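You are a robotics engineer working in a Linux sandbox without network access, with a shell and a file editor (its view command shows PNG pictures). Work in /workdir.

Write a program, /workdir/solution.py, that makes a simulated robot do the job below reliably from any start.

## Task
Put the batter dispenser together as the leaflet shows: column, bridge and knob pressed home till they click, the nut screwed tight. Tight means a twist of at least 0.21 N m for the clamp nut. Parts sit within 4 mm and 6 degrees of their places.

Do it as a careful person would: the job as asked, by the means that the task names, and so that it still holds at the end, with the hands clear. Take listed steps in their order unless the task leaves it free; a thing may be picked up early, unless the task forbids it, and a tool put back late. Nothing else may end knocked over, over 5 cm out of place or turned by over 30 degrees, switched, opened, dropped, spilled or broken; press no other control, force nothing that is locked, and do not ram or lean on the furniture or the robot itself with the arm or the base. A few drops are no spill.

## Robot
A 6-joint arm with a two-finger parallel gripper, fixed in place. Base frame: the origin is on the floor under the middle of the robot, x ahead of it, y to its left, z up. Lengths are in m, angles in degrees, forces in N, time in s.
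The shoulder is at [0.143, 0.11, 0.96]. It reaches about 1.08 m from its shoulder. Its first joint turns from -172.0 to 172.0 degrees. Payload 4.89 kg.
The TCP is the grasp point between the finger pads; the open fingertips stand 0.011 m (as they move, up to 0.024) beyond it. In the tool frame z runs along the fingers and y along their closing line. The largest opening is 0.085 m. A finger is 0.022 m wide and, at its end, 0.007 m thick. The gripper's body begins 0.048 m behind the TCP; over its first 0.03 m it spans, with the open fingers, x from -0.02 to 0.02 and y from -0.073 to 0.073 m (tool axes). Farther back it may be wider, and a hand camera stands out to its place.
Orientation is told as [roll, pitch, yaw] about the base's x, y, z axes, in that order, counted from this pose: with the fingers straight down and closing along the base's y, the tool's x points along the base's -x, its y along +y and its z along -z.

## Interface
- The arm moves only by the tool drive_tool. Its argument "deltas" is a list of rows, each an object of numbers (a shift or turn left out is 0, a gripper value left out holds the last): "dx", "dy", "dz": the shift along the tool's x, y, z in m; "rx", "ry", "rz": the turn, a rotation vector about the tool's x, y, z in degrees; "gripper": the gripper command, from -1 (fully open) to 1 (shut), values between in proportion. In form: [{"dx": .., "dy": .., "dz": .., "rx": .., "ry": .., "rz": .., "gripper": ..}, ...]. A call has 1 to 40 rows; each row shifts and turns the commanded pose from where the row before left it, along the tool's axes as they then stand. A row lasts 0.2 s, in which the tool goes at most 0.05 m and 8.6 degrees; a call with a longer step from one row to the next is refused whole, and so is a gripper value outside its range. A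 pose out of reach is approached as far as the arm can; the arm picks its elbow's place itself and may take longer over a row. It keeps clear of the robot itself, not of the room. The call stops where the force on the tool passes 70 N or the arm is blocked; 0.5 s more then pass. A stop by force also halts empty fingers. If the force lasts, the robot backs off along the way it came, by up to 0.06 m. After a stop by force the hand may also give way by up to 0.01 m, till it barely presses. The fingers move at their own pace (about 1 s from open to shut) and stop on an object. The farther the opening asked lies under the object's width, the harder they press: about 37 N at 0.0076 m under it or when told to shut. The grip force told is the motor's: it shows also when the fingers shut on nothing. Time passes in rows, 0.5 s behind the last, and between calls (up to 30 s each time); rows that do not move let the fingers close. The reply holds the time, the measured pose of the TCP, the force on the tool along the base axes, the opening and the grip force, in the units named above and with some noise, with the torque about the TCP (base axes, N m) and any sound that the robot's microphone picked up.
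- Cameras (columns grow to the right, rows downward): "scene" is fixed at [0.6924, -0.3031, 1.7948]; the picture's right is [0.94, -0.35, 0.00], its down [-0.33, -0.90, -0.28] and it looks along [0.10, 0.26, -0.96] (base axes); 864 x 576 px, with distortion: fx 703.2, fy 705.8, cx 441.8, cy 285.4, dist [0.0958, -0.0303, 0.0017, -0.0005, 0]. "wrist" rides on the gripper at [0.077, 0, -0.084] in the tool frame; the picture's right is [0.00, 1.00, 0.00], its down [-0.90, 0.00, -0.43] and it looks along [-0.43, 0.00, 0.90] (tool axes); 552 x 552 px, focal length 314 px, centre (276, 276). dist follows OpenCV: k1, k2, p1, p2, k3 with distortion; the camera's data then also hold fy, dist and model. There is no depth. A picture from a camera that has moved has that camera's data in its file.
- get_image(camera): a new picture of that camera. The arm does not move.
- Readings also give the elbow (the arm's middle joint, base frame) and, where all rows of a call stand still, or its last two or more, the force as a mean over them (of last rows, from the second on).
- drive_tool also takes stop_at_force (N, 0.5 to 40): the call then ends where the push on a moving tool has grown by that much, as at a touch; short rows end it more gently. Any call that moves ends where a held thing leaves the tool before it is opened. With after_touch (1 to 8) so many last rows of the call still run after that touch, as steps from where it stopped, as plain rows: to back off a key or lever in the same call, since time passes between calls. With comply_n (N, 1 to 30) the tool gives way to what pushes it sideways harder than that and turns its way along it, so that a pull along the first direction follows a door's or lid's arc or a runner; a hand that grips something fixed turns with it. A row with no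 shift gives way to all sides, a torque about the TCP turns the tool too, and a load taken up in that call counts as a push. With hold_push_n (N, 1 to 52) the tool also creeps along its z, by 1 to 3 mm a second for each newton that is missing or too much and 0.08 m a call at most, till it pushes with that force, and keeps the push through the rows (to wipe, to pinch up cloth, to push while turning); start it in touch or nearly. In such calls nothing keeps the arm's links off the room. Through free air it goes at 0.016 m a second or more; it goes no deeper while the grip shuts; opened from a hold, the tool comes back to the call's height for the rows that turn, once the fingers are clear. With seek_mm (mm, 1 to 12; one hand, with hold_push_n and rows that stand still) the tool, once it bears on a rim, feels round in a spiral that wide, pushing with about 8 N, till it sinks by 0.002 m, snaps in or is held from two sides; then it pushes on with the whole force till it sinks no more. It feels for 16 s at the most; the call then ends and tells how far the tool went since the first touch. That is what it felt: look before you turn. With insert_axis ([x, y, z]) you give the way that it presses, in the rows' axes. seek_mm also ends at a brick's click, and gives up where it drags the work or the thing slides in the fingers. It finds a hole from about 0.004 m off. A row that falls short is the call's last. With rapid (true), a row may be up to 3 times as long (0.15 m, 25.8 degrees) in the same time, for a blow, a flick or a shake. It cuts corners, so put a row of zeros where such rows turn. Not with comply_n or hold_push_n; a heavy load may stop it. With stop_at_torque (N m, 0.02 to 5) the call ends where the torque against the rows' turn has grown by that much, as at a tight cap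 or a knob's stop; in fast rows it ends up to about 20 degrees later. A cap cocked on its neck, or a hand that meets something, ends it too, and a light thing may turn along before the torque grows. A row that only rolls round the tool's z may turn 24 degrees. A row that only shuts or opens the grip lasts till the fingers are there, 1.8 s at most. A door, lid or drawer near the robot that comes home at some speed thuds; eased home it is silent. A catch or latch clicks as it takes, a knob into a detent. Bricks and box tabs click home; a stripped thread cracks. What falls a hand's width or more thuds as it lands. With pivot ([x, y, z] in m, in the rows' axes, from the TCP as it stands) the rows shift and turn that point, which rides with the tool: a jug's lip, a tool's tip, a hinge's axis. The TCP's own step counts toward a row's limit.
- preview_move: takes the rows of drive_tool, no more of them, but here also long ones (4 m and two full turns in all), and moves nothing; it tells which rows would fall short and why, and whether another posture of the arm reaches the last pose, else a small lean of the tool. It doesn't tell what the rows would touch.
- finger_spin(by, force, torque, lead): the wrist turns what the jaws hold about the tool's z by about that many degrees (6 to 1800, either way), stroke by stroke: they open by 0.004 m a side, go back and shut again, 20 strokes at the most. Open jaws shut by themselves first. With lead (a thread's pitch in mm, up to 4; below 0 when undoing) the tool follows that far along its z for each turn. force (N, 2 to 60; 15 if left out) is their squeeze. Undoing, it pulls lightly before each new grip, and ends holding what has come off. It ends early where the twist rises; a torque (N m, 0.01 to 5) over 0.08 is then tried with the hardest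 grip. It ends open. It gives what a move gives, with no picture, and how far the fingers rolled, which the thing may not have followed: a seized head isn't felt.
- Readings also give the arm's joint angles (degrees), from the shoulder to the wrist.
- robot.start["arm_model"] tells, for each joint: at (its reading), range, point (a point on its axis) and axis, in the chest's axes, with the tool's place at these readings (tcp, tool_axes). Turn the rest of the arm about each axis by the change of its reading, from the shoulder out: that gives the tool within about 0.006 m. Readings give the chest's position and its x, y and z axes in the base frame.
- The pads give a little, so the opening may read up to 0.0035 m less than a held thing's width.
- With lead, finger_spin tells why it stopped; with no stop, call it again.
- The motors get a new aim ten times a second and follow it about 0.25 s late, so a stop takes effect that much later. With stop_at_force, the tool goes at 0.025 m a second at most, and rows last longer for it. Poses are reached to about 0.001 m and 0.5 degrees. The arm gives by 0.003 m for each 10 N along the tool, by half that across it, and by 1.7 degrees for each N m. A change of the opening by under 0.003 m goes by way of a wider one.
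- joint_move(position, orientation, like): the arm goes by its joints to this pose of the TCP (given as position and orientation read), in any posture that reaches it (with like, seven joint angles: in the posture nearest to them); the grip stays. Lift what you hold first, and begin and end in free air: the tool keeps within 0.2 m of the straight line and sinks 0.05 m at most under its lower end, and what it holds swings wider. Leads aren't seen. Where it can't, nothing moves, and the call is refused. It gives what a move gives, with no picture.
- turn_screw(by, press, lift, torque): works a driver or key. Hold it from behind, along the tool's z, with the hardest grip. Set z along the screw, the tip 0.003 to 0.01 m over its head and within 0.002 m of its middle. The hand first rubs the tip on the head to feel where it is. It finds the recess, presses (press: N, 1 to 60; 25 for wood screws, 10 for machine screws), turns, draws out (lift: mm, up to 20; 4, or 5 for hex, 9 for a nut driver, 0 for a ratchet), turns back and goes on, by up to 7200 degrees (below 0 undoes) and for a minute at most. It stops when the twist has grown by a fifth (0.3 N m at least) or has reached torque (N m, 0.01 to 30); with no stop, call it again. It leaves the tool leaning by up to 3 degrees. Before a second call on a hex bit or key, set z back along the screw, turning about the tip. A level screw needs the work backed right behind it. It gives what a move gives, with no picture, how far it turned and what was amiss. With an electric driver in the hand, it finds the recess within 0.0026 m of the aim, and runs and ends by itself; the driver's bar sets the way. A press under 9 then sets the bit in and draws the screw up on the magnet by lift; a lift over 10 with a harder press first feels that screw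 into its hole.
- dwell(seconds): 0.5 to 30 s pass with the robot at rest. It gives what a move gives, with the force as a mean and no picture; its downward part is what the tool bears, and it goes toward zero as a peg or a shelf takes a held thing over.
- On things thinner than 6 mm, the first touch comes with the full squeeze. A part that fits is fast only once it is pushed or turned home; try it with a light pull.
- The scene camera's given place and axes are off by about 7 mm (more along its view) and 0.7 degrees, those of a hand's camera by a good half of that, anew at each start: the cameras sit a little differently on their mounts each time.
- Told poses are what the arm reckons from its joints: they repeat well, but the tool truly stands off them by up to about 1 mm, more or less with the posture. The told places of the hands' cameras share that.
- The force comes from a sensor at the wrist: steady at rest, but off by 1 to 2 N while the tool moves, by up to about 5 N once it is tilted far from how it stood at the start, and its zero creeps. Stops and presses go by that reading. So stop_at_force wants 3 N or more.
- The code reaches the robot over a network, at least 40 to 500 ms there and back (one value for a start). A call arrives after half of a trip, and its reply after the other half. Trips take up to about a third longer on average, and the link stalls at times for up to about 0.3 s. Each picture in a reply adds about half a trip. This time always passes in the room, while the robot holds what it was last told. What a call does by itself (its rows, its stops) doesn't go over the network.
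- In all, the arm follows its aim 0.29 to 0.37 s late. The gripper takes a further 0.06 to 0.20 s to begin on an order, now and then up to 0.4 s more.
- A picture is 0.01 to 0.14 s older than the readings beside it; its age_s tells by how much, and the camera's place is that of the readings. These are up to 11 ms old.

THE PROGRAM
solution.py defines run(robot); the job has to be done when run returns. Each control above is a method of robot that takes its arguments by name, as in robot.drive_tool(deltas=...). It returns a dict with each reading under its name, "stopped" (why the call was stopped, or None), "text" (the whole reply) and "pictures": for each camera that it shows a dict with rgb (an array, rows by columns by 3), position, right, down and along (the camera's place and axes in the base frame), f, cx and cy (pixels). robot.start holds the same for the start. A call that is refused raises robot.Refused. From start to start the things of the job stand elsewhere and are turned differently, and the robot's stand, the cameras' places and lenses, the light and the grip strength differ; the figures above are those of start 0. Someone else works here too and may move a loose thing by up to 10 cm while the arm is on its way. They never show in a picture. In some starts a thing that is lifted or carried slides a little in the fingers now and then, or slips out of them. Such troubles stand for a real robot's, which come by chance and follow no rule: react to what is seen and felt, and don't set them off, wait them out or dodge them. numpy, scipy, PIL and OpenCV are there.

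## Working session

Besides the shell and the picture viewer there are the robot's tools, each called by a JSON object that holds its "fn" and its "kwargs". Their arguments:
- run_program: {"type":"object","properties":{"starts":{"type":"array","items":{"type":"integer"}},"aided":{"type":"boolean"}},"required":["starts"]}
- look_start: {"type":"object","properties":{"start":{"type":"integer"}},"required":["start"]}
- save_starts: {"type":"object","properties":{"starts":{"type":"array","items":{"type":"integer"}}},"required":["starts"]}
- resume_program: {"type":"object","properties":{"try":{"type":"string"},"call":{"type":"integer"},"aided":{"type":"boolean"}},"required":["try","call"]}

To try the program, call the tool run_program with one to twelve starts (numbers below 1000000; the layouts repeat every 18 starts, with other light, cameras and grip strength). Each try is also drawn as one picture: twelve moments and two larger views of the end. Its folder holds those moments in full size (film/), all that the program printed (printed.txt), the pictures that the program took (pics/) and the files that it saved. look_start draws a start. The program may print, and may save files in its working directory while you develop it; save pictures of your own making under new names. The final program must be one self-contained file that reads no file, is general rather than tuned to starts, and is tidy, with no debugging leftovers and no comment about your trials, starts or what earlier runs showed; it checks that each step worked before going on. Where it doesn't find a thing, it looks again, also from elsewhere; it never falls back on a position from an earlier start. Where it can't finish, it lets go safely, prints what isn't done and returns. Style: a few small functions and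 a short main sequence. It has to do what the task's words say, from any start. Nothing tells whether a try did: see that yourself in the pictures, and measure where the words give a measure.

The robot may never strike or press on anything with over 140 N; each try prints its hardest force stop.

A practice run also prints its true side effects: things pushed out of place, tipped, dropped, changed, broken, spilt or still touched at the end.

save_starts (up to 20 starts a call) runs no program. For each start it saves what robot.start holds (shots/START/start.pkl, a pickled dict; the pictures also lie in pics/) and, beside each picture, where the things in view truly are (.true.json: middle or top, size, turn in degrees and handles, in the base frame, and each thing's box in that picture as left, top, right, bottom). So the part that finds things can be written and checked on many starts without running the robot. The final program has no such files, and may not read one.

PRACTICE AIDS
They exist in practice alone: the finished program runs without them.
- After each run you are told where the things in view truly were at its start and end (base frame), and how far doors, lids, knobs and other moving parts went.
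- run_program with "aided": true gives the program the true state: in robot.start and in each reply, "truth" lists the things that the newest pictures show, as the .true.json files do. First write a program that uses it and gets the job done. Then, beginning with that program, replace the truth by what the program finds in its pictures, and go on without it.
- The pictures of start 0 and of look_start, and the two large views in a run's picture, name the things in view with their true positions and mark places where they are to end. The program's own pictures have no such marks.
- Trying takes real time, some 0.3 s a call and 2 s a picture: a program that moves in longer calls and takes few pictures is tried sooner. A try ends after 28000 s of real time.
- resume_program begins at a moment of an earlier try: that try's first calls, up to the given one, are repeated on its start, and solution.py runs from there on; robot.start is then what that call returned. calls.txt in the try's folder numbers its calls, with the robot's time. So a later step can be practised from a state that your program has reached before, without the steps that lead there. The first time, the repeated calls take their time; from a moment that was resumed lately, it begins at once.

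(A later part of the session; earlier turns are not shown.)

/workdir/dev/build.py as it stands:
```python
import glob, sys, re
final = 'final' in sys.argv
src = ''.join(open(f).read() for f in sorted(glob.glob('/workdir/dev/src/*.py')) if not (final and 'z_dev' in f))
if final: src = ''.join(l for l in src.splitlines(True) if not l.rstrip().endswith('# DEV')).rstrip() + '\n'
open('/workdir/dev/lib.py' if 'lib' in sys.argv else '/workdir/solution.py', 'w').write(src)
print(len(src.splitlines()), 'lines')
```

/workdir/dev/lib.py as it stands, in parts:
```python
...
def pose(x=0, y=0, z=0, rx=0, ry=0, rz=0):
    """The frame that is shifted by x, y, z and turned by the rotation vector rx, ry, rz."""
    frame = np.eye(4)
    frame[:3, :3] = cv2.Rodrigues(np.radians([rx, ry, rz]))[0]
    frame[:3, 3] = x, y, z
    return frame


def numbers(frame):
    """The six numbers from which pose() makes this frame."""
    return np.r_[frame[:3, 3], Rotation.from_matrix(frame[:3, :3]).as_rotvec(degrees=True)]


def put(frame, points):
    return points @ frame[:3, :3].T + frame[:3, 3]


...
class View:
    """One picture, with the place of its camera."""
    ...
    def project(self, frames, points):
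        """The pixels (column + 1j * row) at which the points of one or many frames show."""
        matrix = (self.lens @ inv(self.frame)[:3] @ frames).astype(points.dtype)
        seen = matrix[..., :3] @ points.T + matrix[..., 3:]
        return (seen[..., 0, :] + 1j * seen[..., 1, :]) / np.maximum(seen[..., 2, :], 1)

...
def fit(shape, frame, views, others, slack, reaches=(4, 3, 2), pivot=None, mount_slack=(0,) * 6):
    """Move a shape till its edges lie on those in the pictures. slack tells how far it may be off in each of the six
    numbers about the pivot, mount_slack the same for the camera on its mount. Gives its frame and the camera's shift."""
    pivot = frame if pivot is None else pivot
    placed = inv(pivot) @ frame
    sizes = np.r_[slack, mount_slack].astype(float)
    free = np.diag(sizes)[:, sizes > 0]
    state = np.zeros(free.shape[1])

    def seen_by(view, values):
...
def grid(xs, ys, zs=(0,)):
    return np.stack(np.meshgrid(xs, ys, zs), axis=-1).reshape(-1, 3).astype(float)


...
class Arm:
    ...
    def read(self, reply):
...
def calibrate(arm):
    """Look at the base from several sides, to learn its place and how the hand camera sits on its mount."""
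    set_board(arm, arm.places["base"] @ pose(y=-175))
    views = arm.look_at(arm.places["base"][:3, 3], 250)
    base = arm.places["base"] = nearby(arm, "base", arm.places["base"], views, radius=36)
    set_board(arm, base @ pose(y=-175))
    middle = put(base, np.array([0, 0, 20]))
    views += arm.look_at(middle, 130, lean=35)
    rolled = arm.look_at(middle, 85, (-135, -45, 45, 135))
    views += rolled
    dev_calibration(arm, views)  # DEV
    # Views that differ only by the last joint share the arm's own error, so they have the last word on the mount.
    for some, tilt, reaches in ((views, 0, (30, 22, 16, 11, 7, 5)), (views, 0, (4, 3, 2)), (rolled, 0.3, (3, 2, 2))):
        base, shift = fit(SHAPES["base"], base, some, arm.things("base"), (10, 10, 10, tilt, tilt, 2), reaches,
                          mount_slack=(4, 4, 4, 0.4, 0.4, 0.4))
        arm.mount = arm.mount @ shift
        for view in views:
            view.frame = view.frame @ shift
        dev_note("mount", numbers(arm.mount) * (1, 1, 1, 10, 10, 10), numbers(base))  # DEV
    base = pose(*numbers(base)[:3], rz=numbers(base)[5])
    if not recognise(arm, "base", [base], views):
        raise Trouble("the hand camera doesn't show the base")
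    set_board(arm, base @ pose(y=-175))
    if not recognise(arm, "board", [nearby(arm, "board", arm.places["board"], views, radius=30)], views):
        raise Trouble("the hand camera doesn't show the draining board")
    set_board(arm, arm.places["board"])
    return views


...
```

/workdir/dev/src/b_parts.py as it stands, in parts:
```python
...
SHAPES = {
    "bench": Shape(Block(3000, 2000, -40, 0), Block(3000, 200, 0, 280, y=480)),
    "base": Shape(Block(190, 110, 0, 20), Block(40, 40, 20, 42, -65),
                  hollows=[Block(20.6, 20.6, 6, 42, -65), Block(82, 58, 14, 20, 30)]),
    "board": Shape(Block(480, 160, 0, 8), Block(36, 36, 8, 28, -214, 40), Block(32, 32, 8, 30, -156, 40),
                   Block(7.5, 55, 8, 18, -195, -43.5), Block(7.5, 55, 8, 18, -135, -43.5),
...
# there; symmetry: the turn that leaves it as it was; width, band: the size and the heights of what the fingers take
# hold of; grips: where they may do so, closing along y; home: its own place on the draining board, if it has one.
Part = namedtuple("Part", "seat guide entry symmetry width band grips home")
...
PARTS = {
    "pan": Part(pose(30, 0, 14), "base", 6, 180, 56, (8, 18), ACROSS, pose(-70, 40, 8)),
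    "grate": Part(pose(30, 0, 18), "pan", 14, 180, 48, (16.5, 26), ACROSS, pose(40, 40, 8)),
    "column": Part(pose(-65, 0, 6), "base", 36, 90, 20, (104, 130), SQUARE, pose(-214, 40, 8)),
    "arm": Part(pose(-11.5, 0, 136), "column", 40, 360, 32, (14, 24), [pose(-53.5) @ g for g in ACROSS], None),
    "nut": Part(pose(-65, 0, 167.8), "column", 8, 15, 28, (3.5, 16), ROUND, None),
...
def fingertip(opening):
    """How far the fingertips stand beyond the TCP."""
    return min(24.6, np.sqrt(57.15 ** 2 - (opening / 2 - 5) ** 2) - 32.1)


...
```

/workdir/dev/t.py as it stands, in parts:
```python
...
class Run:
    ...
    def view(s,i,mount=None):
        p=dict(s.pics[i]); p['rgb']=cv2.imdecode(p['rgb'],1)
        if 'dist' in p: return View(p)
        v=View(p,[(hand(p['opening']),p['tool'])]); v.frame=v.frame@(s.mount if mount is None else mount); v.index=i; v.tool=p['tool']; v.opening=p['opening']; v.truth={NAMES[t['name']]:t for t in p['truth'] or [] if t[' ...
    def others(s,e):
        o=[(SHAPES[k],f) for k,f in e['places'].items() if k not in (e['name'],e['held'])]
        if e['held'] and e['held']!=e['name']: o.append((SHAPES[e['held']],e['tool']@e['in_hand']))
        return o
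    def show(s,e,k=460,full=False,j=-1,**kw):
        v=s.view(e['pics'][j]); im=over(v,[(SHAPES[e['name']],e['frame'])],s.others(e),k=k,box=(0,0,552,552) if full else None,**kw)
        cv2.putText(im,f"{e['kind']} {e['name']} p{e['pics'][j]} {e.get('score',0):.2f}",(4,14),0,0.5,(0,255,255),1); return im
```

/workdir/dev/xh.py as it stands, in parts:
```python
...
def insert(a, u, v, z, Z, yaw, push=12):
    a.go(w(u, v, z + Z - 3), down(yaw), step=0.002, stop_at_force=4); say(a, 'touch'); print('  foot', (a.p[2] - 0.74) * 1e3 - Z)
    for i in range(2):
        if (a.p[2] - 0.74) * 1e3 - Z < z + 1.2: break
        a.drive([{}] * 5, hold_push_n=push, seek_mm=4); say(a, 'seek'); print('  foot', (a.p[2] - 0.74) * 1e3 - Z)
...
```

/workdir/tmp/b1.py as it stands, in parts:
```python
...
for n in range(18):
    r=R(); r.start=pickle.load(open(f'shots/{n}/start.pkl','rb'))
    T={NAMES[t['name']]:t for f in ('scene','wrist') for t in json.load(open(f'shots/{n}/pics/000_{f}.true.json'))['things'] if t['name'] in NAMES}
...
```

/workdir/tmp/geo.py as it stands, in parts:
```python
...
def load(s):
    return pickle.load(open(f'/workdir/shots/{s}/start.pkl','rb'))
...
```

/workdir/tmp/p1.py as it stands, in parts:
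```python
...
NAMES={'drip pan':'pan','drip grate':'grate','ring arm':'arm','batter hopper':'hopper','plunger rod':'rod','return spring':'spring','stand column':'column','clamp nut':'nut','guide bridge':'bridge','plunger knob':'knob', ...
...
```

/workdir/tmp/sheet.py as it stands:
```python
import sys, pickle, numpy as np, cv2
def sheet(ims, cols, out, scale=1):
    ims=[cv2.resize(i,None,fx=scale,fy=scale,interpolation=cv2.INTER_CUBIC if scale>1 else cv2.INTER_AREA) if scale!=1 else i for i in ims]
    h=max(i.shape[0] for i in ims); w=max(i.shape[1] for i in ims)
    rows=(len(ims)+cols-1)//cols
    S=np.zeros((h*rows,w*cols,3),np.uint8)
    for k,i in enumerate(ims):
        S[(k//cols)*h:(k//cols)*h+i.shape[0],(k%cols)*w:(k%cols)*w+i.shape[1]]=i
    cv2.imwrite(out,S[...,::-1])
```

View /workdir/tmp/a.png

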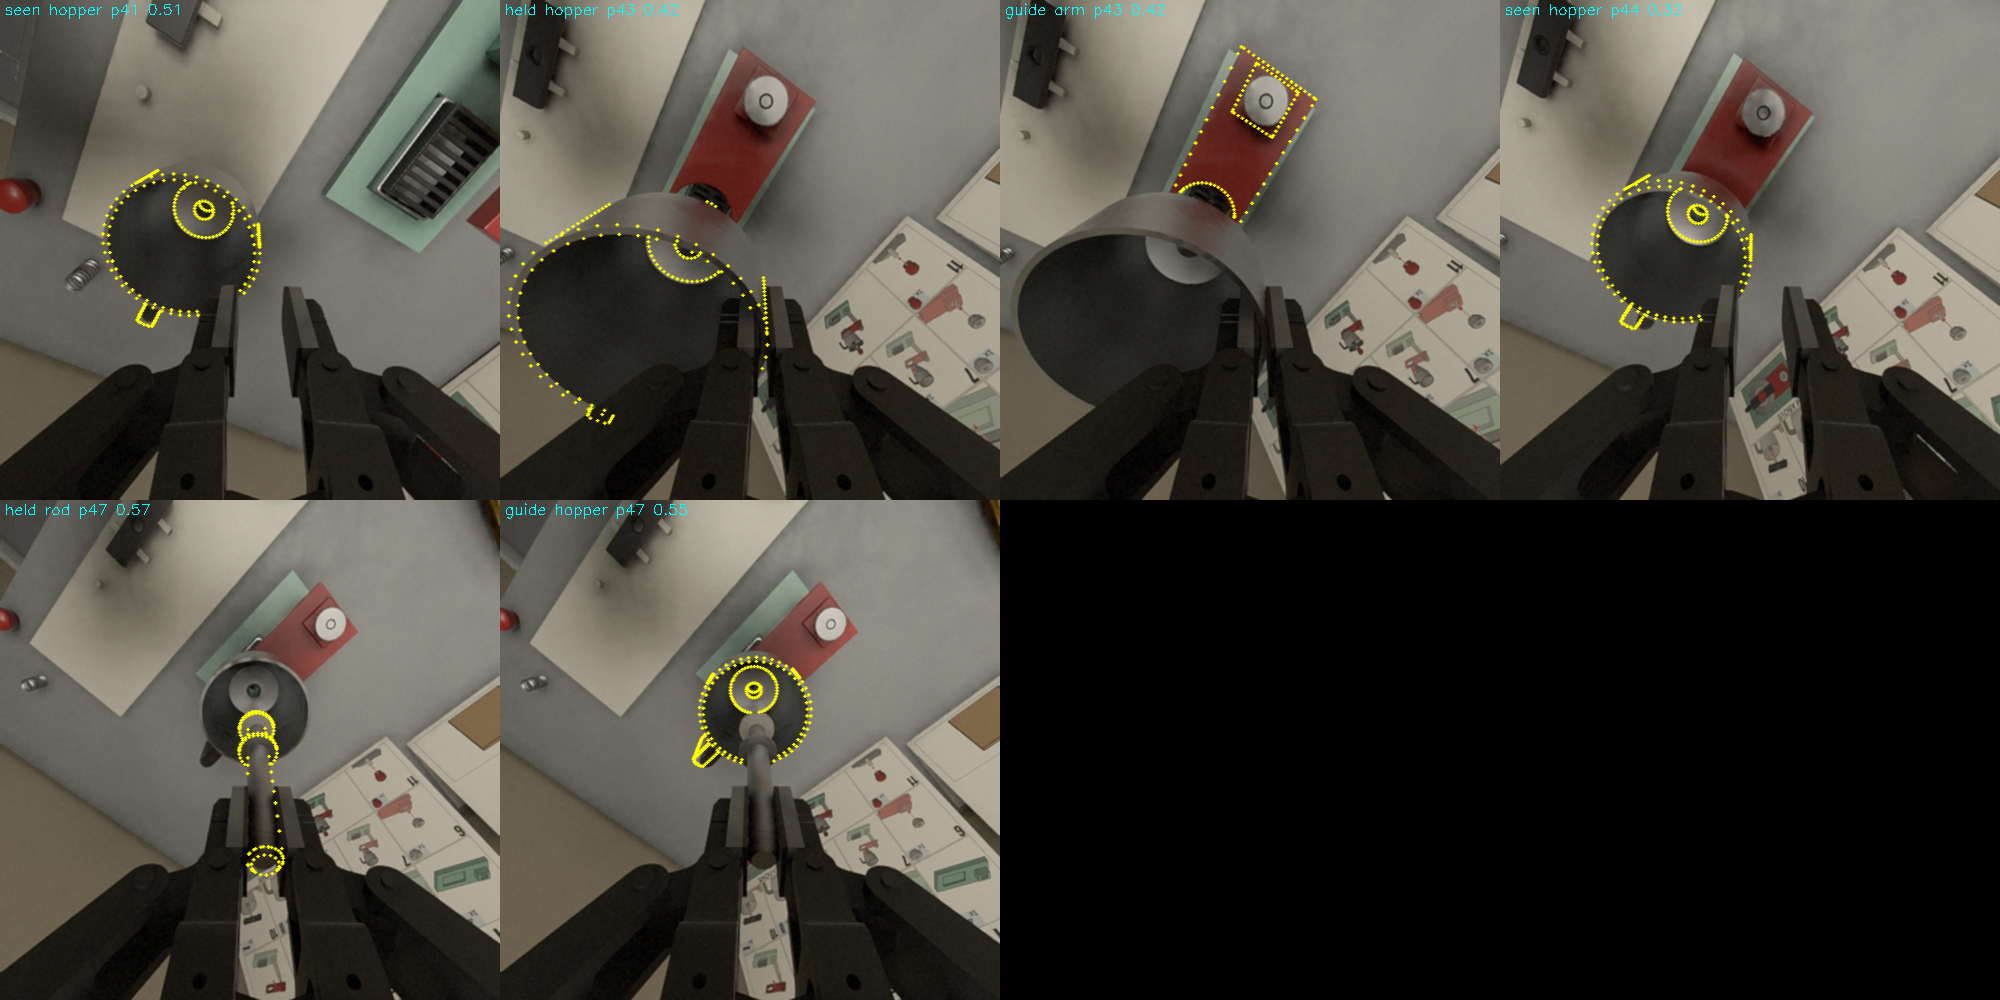

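```bash
cd /workdir; cat > tmp/h2.py <<'E'
import sys; sys.path.insert(0,'/workdir/dev')
from t import *
ims=[]
for rn,ps in (('17_7',[41,42,43,44]),('17_5',[29,30,31,35])):
    r=Run(rn)
    for e in r.log:
        if e['name']=='hopper' and e['pics'][-1] in ps:
            ims.append(r.show(e,640,pad=30,dots=False,gam=0.6))
sheet(ims[:6],3,'/workdir/tmp/a.png')
E
python tmp/h2.py
```

```text
(no output)
```

View /workdir/tmp/a.png

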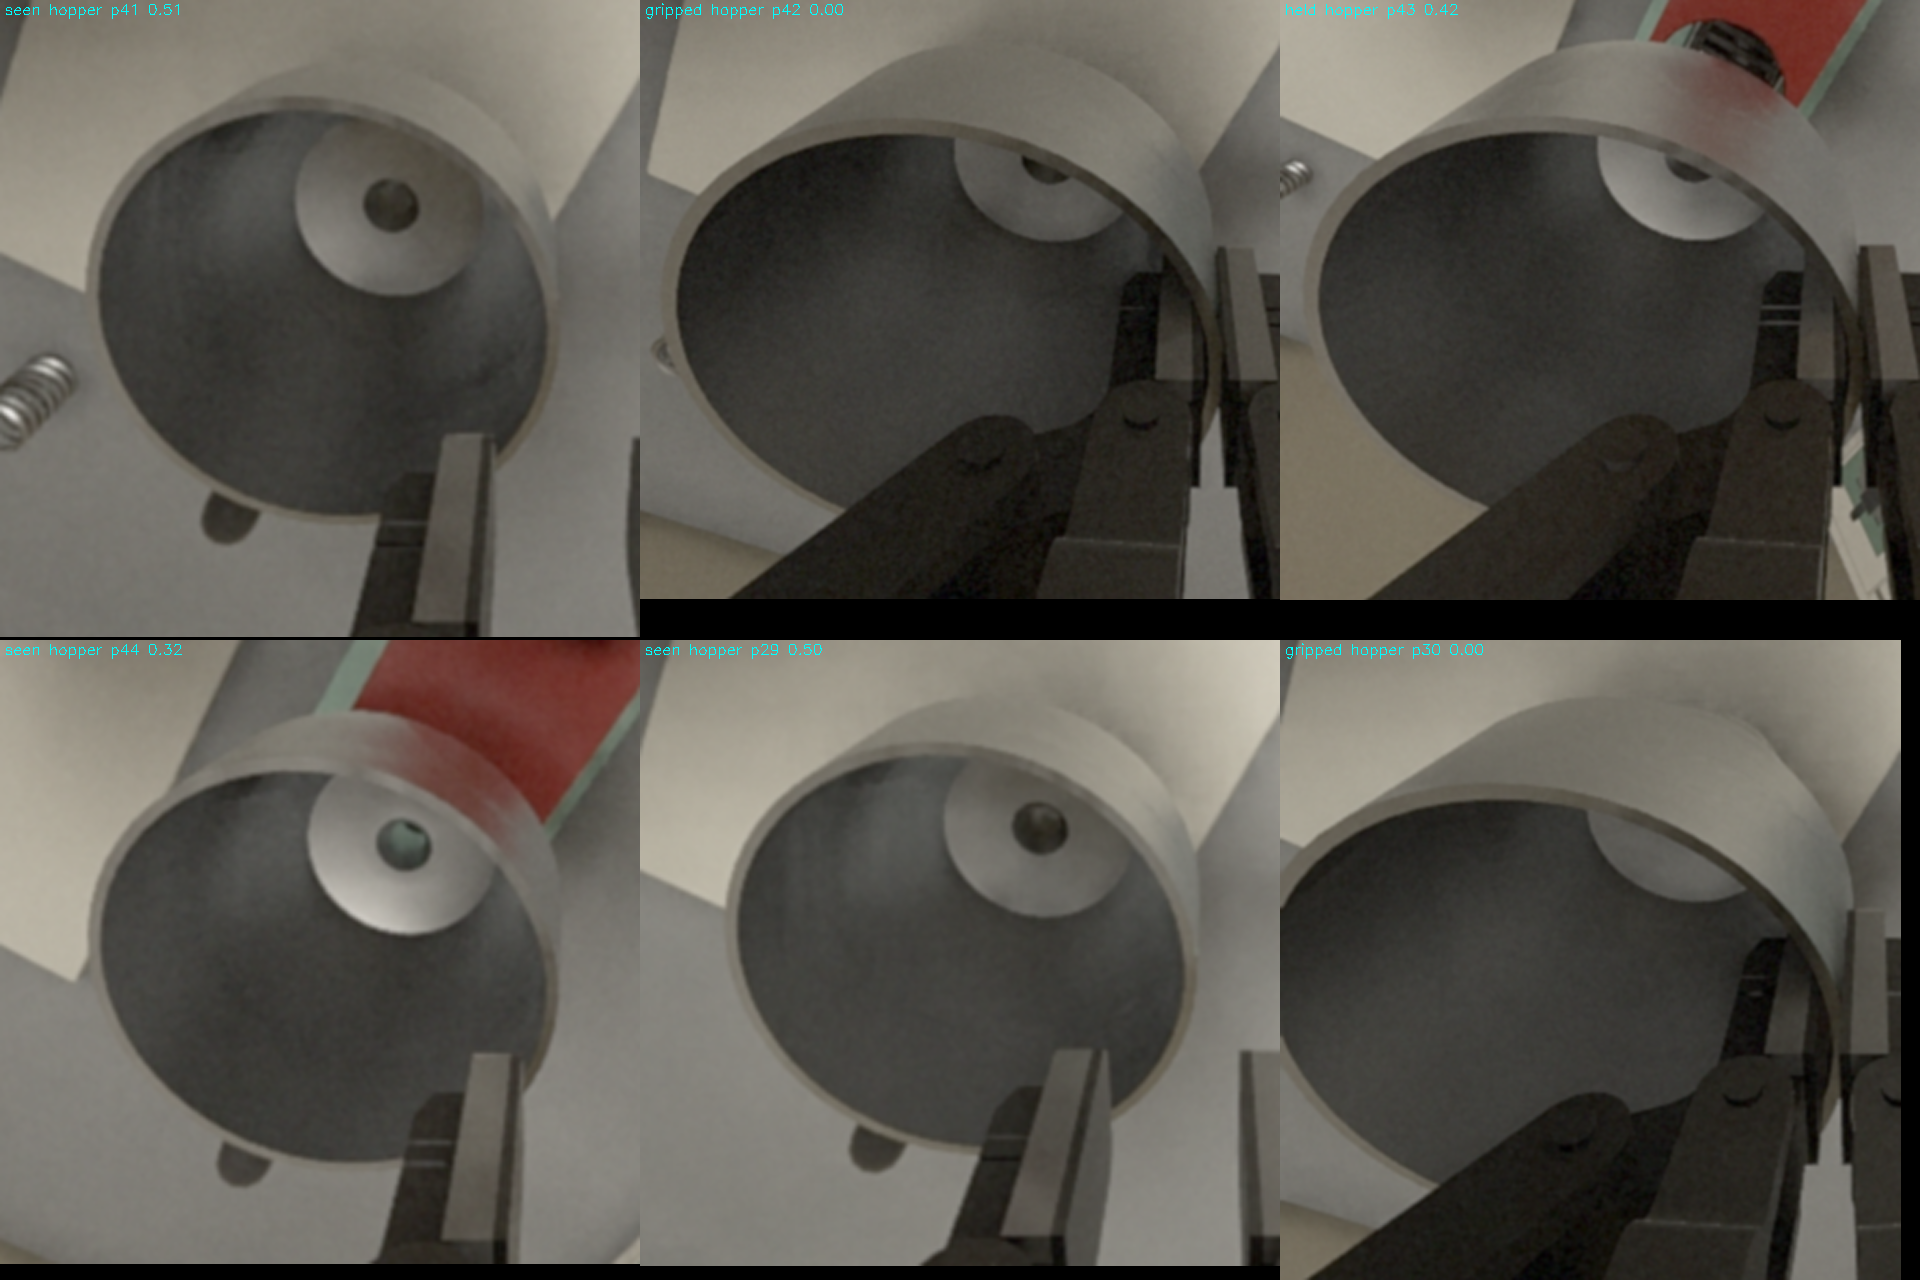

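```bash
cd /workdir; ls shots | tr '\n' ' '; cat > tmp/r1.py <<'E'
import sys; sys.path.insert(0,'/workdir/dev')
from t import *
ims=[]
for n in range(18):
    s=pickle.load(open(f'shots/{n}/start.pkl','rb')); v=View(s['pictures']['scene'])
    tr=json.load(open(glob.glob(f'shots/{n}/pics/*scene.true.json')[0])); tr=tr if isinstance(tr,list) else tr['things']
    b=[t for t in tr if t['name']=='draining board'][0]; B=pose(b['centre'][0]*1000,b['centre'][1]*1000,740,rz=b['yaw'])
    us,vs=np.arange(-650,650,2.),np.arange(500,-300,-2.)
    p=v.project(B,grid(us,vs)).reshape(len(vs),len(us)).astype(np.complex64)
    im=(255*(cv2.remap(v.image,p.real,p.imag,1).clip(0,255)/255)**.7).astype(np.uint8)
    sh=put(inv(B),np.array([60,0,0.])); cv2.circle(im,(int((sh[0]+650)/2),int((500-sh[1])/2)),463,(255,0,255),1)
    for u in range(-600,601,100):
        for w in range(-200,500,100): cv2.circle(im,((u+650)//2,(500-w)//2),1,(255,255,0),-1)
    cv2.putText(im,str(n),(4,20),0,0.8,(0,255,255),2); ims.append(cv2.resize(im,None,fx=.75,fy=.75,interpolation=cv2.INTER_AREA))
sheet(ims,4,'/workdir/tmp/a.png')
E
python tmp/r1.py
```

```text
0 1 10 11 12 13 14 15 16 17 2 3 4 5 6 7 8 9 Traceback (most recent call last):
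  File "/workdir/tmp/r1.py", line 7, in <module>
    b=[t for t in tr if t['name']=='draining board'][0]; B=pose(b['centre'][0]*1000,b['centre'][1]*1000,740,rz=b['yaw'])
      ~~~~~~~~~~~~~~~~~~~~~~~~~~~~~~~~~~~~~~~~~~~~~~^^^
IndexError: list index out of range
```

View /workdir/tmp/a.png

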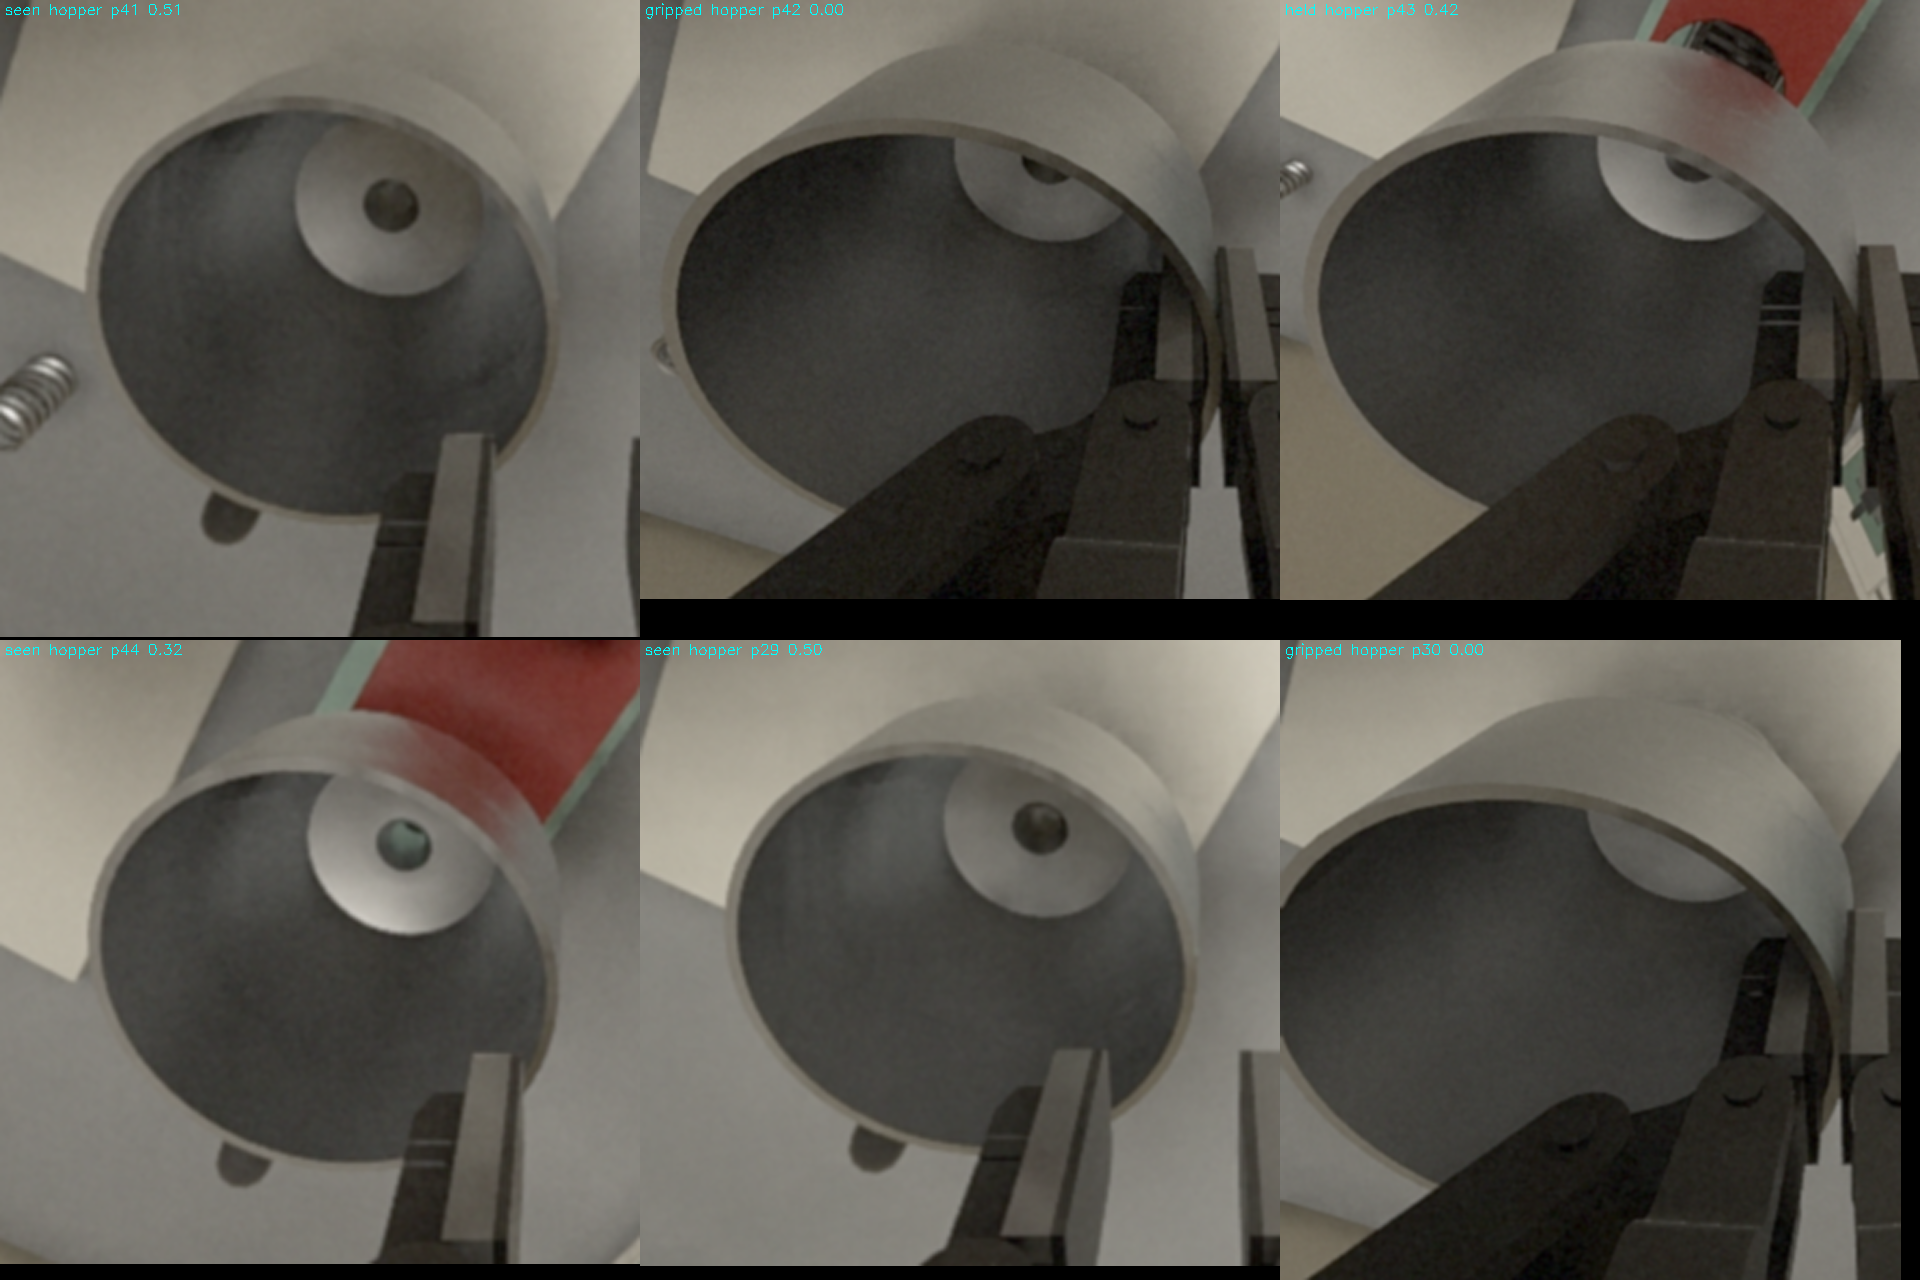

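```bash
cd /workdir; cat tmp/p1.py; python - <<'E'
import re
s=open('tmp/r1.py').read()
s=s.replace("b=[t for t in tr if t['name']=='draining board'][0]; B=pose(b['centre'][0]*1000,b['centre'][1]*1000,740,rz=b['yaw'])",
"""B=None
    for t in tr:
        k=NAMES.get(t['name'])
        if k in('pan','grate','column','rod') and B is None: B=pose(t['centre'][0]*1000,t['centre'][1]*1000,740,rz=-45)@pose(*-PARTS[k].home[:2,3])""")
open('tmp/r1.py','w').write(s)
E
python tmp/r1.py
```

```text
import sys; sys.path.insert(0,'/workdir/dev')
from t import *
NAMES={'drip pan':'pan','drip grate':'grate','ring arm':'arm','batter hopper':'hopper','plunger rod':'rod','return spring':'spring','stand column':'column','clamp nut':'nut','guide bridge':'bridge','plunger knob':'knob','draining board':'board'}
class R: pass
for n in (map(int,sys.argv[1:]) if len(sys.argv)>1 else range(18)):
    r=R(); r.start=pickle.load(open(f'shots/{n}/start.pkl','rb'))
    T={NAMES[t['name']]:t for f in ('scene','wrist') for t in json.load(open(f'shots/{n}/pics/000_{f}.true.json'))['things'] if t['name'] in NAMES}
    a=Arm(r); B=pose(*np.array(T['grate']['centre'][:2])*1000,740,0,0,-45)@pose(-40,-40)
    a.places={'bench':B,'board':B,'base':B@pose(0,175)}
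    for k,p in PARTS.items():
        if p.home is not None: a.places[k]=B@p.home
        elif k in T:
            t=T[k]; c=np.array(t['centre'])*1000
            a.places[k]=pose(*c,0,0,t['yaw'])@pose(z=-t['size'][2]*500)
            if k=='arm' and t['tilt']>3: a.places[k][2,3]=760
    out=[]; t0=time.time()
    for k,p in PARTS.items():
        if k in a.places:
            try:
                g,turn=plan(a,k); s=a.places['base']@p.seat@pose(rz=turn)
                lean=np.degrees(np.arccos(min(1,-g[2,2])))
                out.append(f"{k} {lean:.0f}/{room(a.places[k]@g,p.width,LIFT,(SHAPES[k],a.places[k]),a.things(k)):.0f},{room(s@g,p.width,p.entry+HOVER,(SHAPES[k],s),a.things(k)):.0f}"+(f't{turn}' if p.symmetry>15 and turn else ''))
            except Trouble as e: out.append(f'{k} NONE')
        a.places[k]=a.places['base']@(NUT_SEAT if k=='nut' else p.seat)
    print(n,' | '.join(out),round(time.time()-t0),flush=True)
```

View /workdir/tmp/a.png

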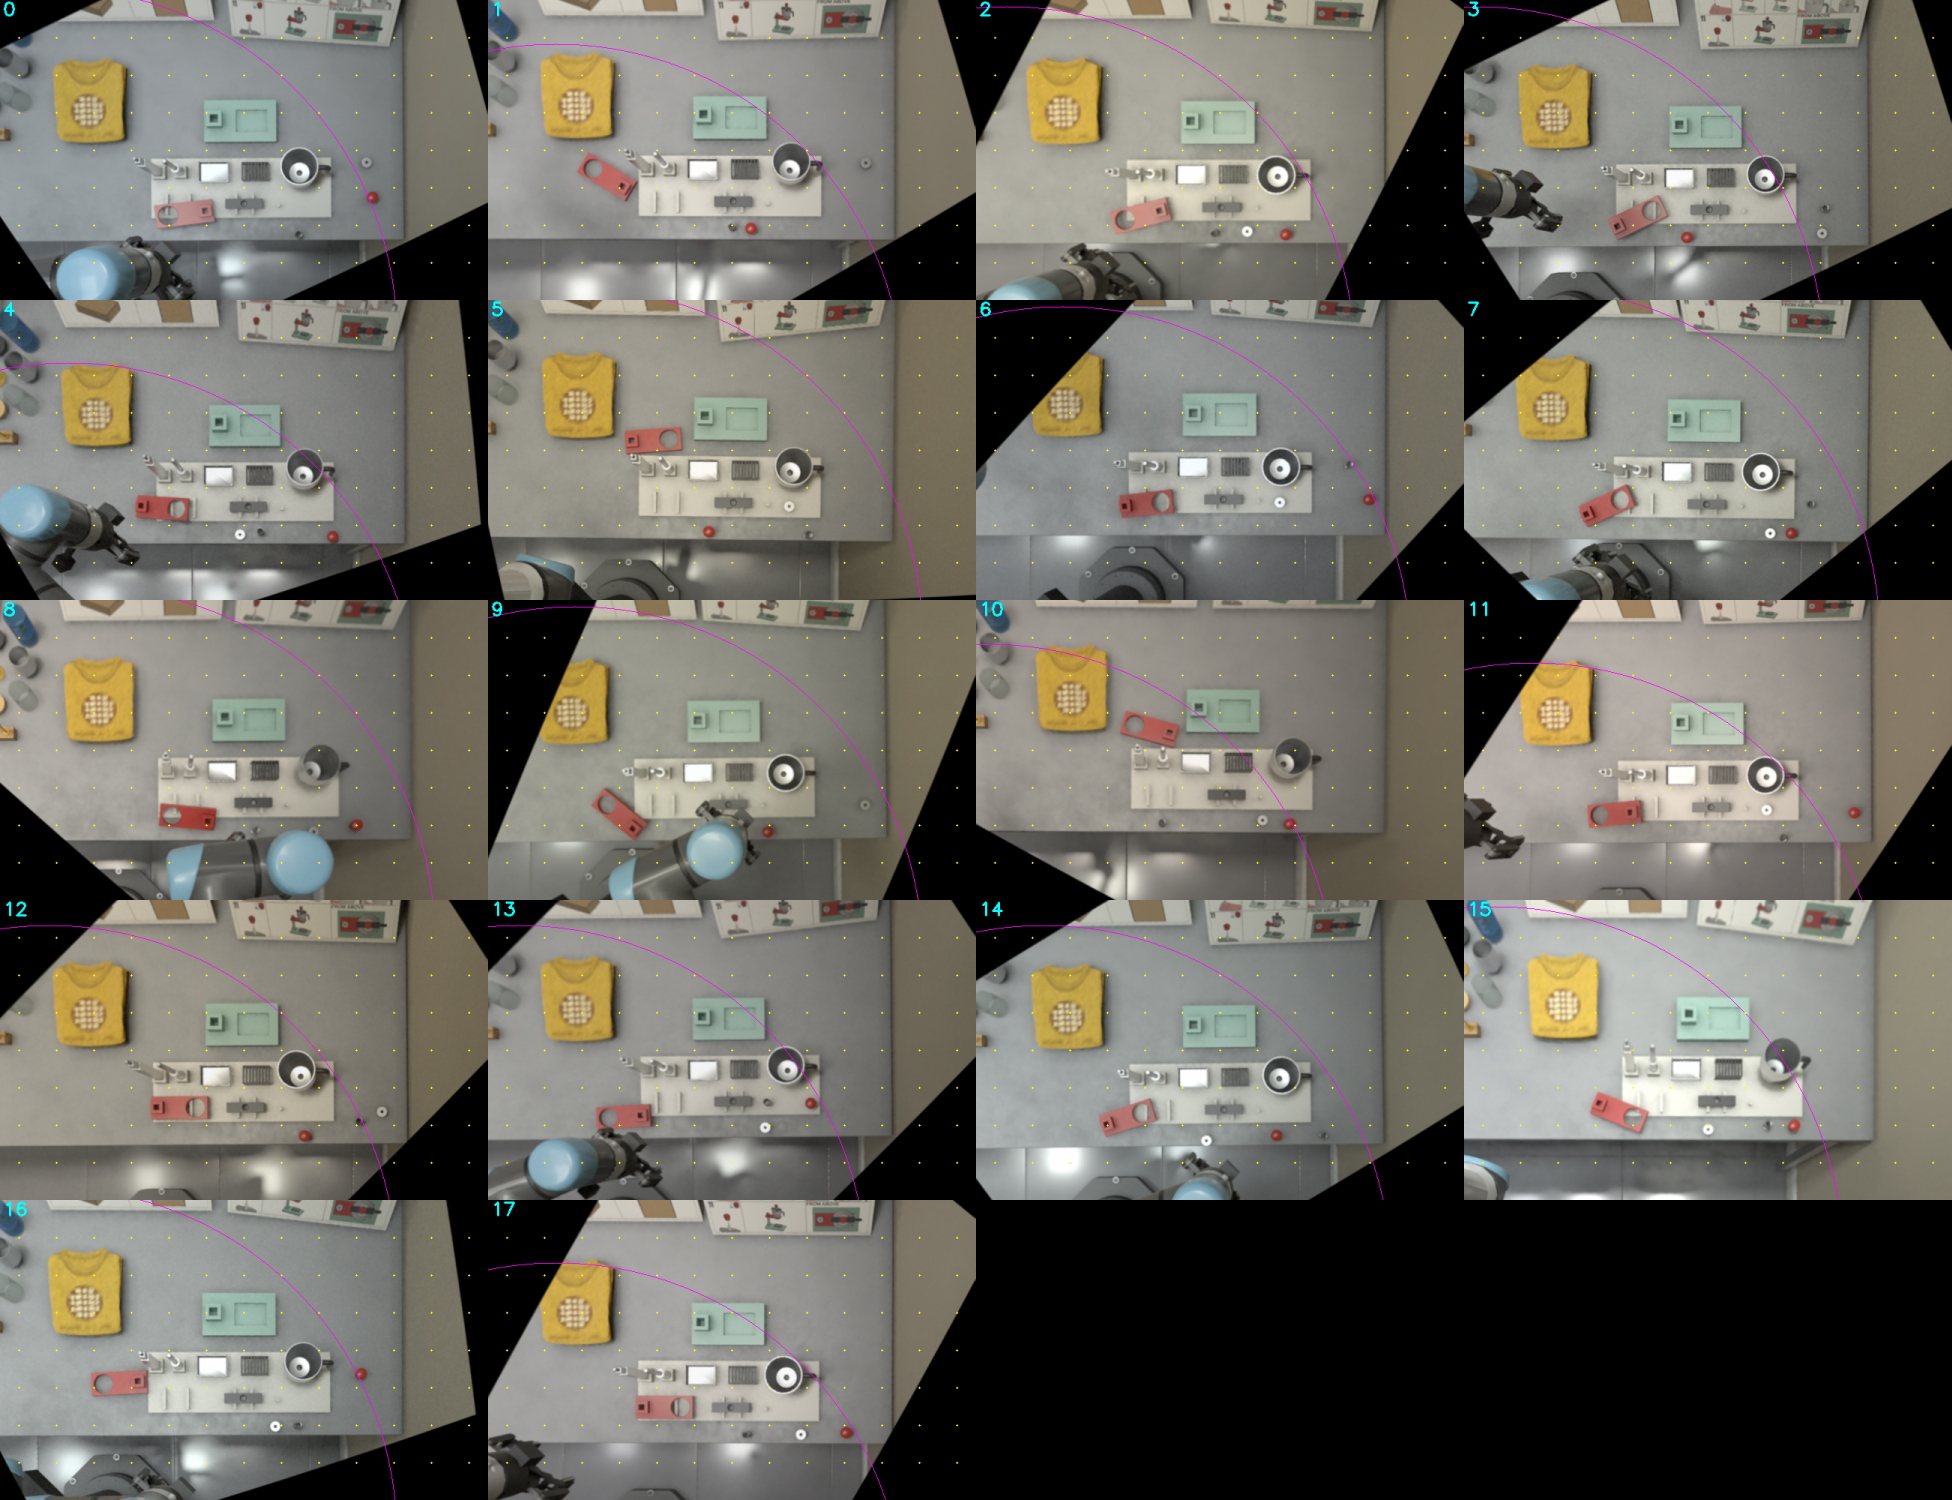

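```bash
cd /workdir
ls runs/017_start10/pics | head -5; ls runs/017_start10/film | head -30 | tr '\n' ' '; tail -3 runs/017_start10/calls.txt | cut -c1-200; cat > tmp/c1.py <<'E'
import sys; sys.path.insert(0,'/workdir/dev')
from t import *
for rn in ('16_5','17_5','17_7','17_10'):
    r=Run(rn); e=[e for e in r.log if e['kind']=='calibration'][0]
    for label,sl,ms in (('none',None,None),('old',(10,10,10,.3,.3,2),(4,4,4,.4,.4,.4)),('ztight',(10,10,0,.3,.3,2),(4,4,4,.4,.4,.4)),('ztight notilt',(10,10,0,0,0,2),(2,2,1,.2,.2,.2))):
        views=[r.view(i,pose()) for i in e['pics']]; base=e['places']['base']; mount=pose(); oth=[(SHAPES[k],f) for k,f in e['places'].items() if k!='base']
        st=[(views,(10,10,10,0,0,2),(30,22,16,11,7,5),(4,4,4,.4,.4,.4)),(views,(10,10,10,0,0,2),(4,3,2),(4,4,4,.4,.4,.4))]
        if sl: st.append((views[2:],sl,(3,2,2),ms))
        for some,s,re,m in st:
            base,shift=fit(SHAPES['base'],base,some,oth,s,re,mount_slack=m); mount=mount@shift
            for v in views: v.frame=v.frame@shift
        # in-hand check: y offset of gripped parts (must be 0), errors of close views
        ys=[];errs=[]
        for g in r.log:
            if g['kind']=='held' and g['name'] in('grate','arm','bridge','knob','rod') or g['kind']=='held' and g['name']=='column' and g['score']>.5:
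                v=r.view(g['pics'][0],mount); pads=g['tool']@pose(z=fingertip(v.opening)-8)
                f=fit(SHAPES[g['name']],g['frame'],[v],r.others(g),(2,2,2,1,1,1),pivot=pads)[0]
                P=PARTS[g['name']]; c=put(inv(pads)@f,np.array([-53.5 if g['name']=='arm' else 0,0,np.mean(P.band)])); ys.append(round(float(c[1]),1))
        print(rn,label,numbers(mount)*(1,1,1,10,10,10),numbers(base)[:3],ys)
E
python dev/build.py lib; python tmp/c1.py
```

```text
000_scene.json
000_scene.png
000_wrist.json
000_wrist.png
003_wrist.json
00_0s.png 01_22s.png 02_33s.png 03_47s.png 04_88s.png 05_99s.png 06_113s.png 07_144s.png 08_160s.png 09_180s.png 10_203s.png 11_218s.png 69 216.2 s drive_tool
70 216.5 s get_image
71 218.2 s drive_tool
915 lines
16_5 none [ 5.49 -3.85  2.61  2.91  4.64 -2.79] [755.53 106.34 739.16] [-0.9, 1.1, 0.9]
16_5 old [ 4.60 -3.18  1.78  3.72  6.36 -6.53] [755.21 106.17 739.68] [-1.2, 0.7, 0.6]
16_5 ztight [ 4.93 -3.68  2.24  3.25  5.71 -5.85] [755.29 106.24 739.16] [-1.1, 0.9, 0.8]
16_5 ztight notilt [ 5.16 -3.72  2.28  3.14  5.21 -4.97] [755.32 106.29 739.16] [-1.0, 1.0, 0.8]
17_5 none [ 6.24 -3.31  1.92  3.35  3.19 -0.27] [755.41 106.34 739.92] [-0.4, -0.3, 0.7]
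17_5 old [ 7.05 -3.01  1.71  4.07  0.76 -1.35] [755.51 106.39 740.37] [-0.1, 0.0, 0.8]
17_5 ztight [ 7.04 -3.21  2.11  4.07  0.78 -1.35] [755.51 106.39 739.92] [-0.1, 0.0, 0.8]
17_5 ztight notilt [ 7.11 -3.02  1.95  4.37  0.58 -1.55] [755.42 106.41 739.92] [-0.1, 0.0, 0.9]
17_7 none [-5.23  0.36  6.74  2.05  2.80 -3.56] [792.67  70.78 740.00] [0.0, 0.3, 0.2, -0.8, 0.3, -0.1]
17_7 old [-5.44  0.29  6.71  2.07  3.41 -2.63] [792.70  70.74 740.18] [-0.1, 0.1, 0.1, -1.0, 0.2, -0.2]
17_7 ztight [-5.44  0.22  6.86  2.08  3.41 -2.63] [792.70  70.74 740.00] [-0.1, 0.1, 0.1, -0.9, 0.2, -0.2]
17_7 ztight notilt [-5.34  0.67  6.74  3.13  3.07 -3.28] [792.66  70.77 740.00] [-0.1, 0.2, 0.1, -0.9, 0.2, -0.2]
17_10 none [ 0.82 -2.08  6.06  3.23 -0.81  1.83] [1003.45   72.97  739.54] [-0.2]
17_10 old [ 0.77  0.02  2.28  4.25 -0.60  0.97] [1002.78   72.91  743.70] [0.6]
17_10 ztight [ 0.77 -1.78  6.07  4.28 -0.56  0.97] [1003.51   72.98  739.54] [-0.2]
17_10 ztight notilt [ 0.71 -1.60  6.09  4.79 -0.39  1.11] [1003.50   72.95  739.54] [-0.1]
```

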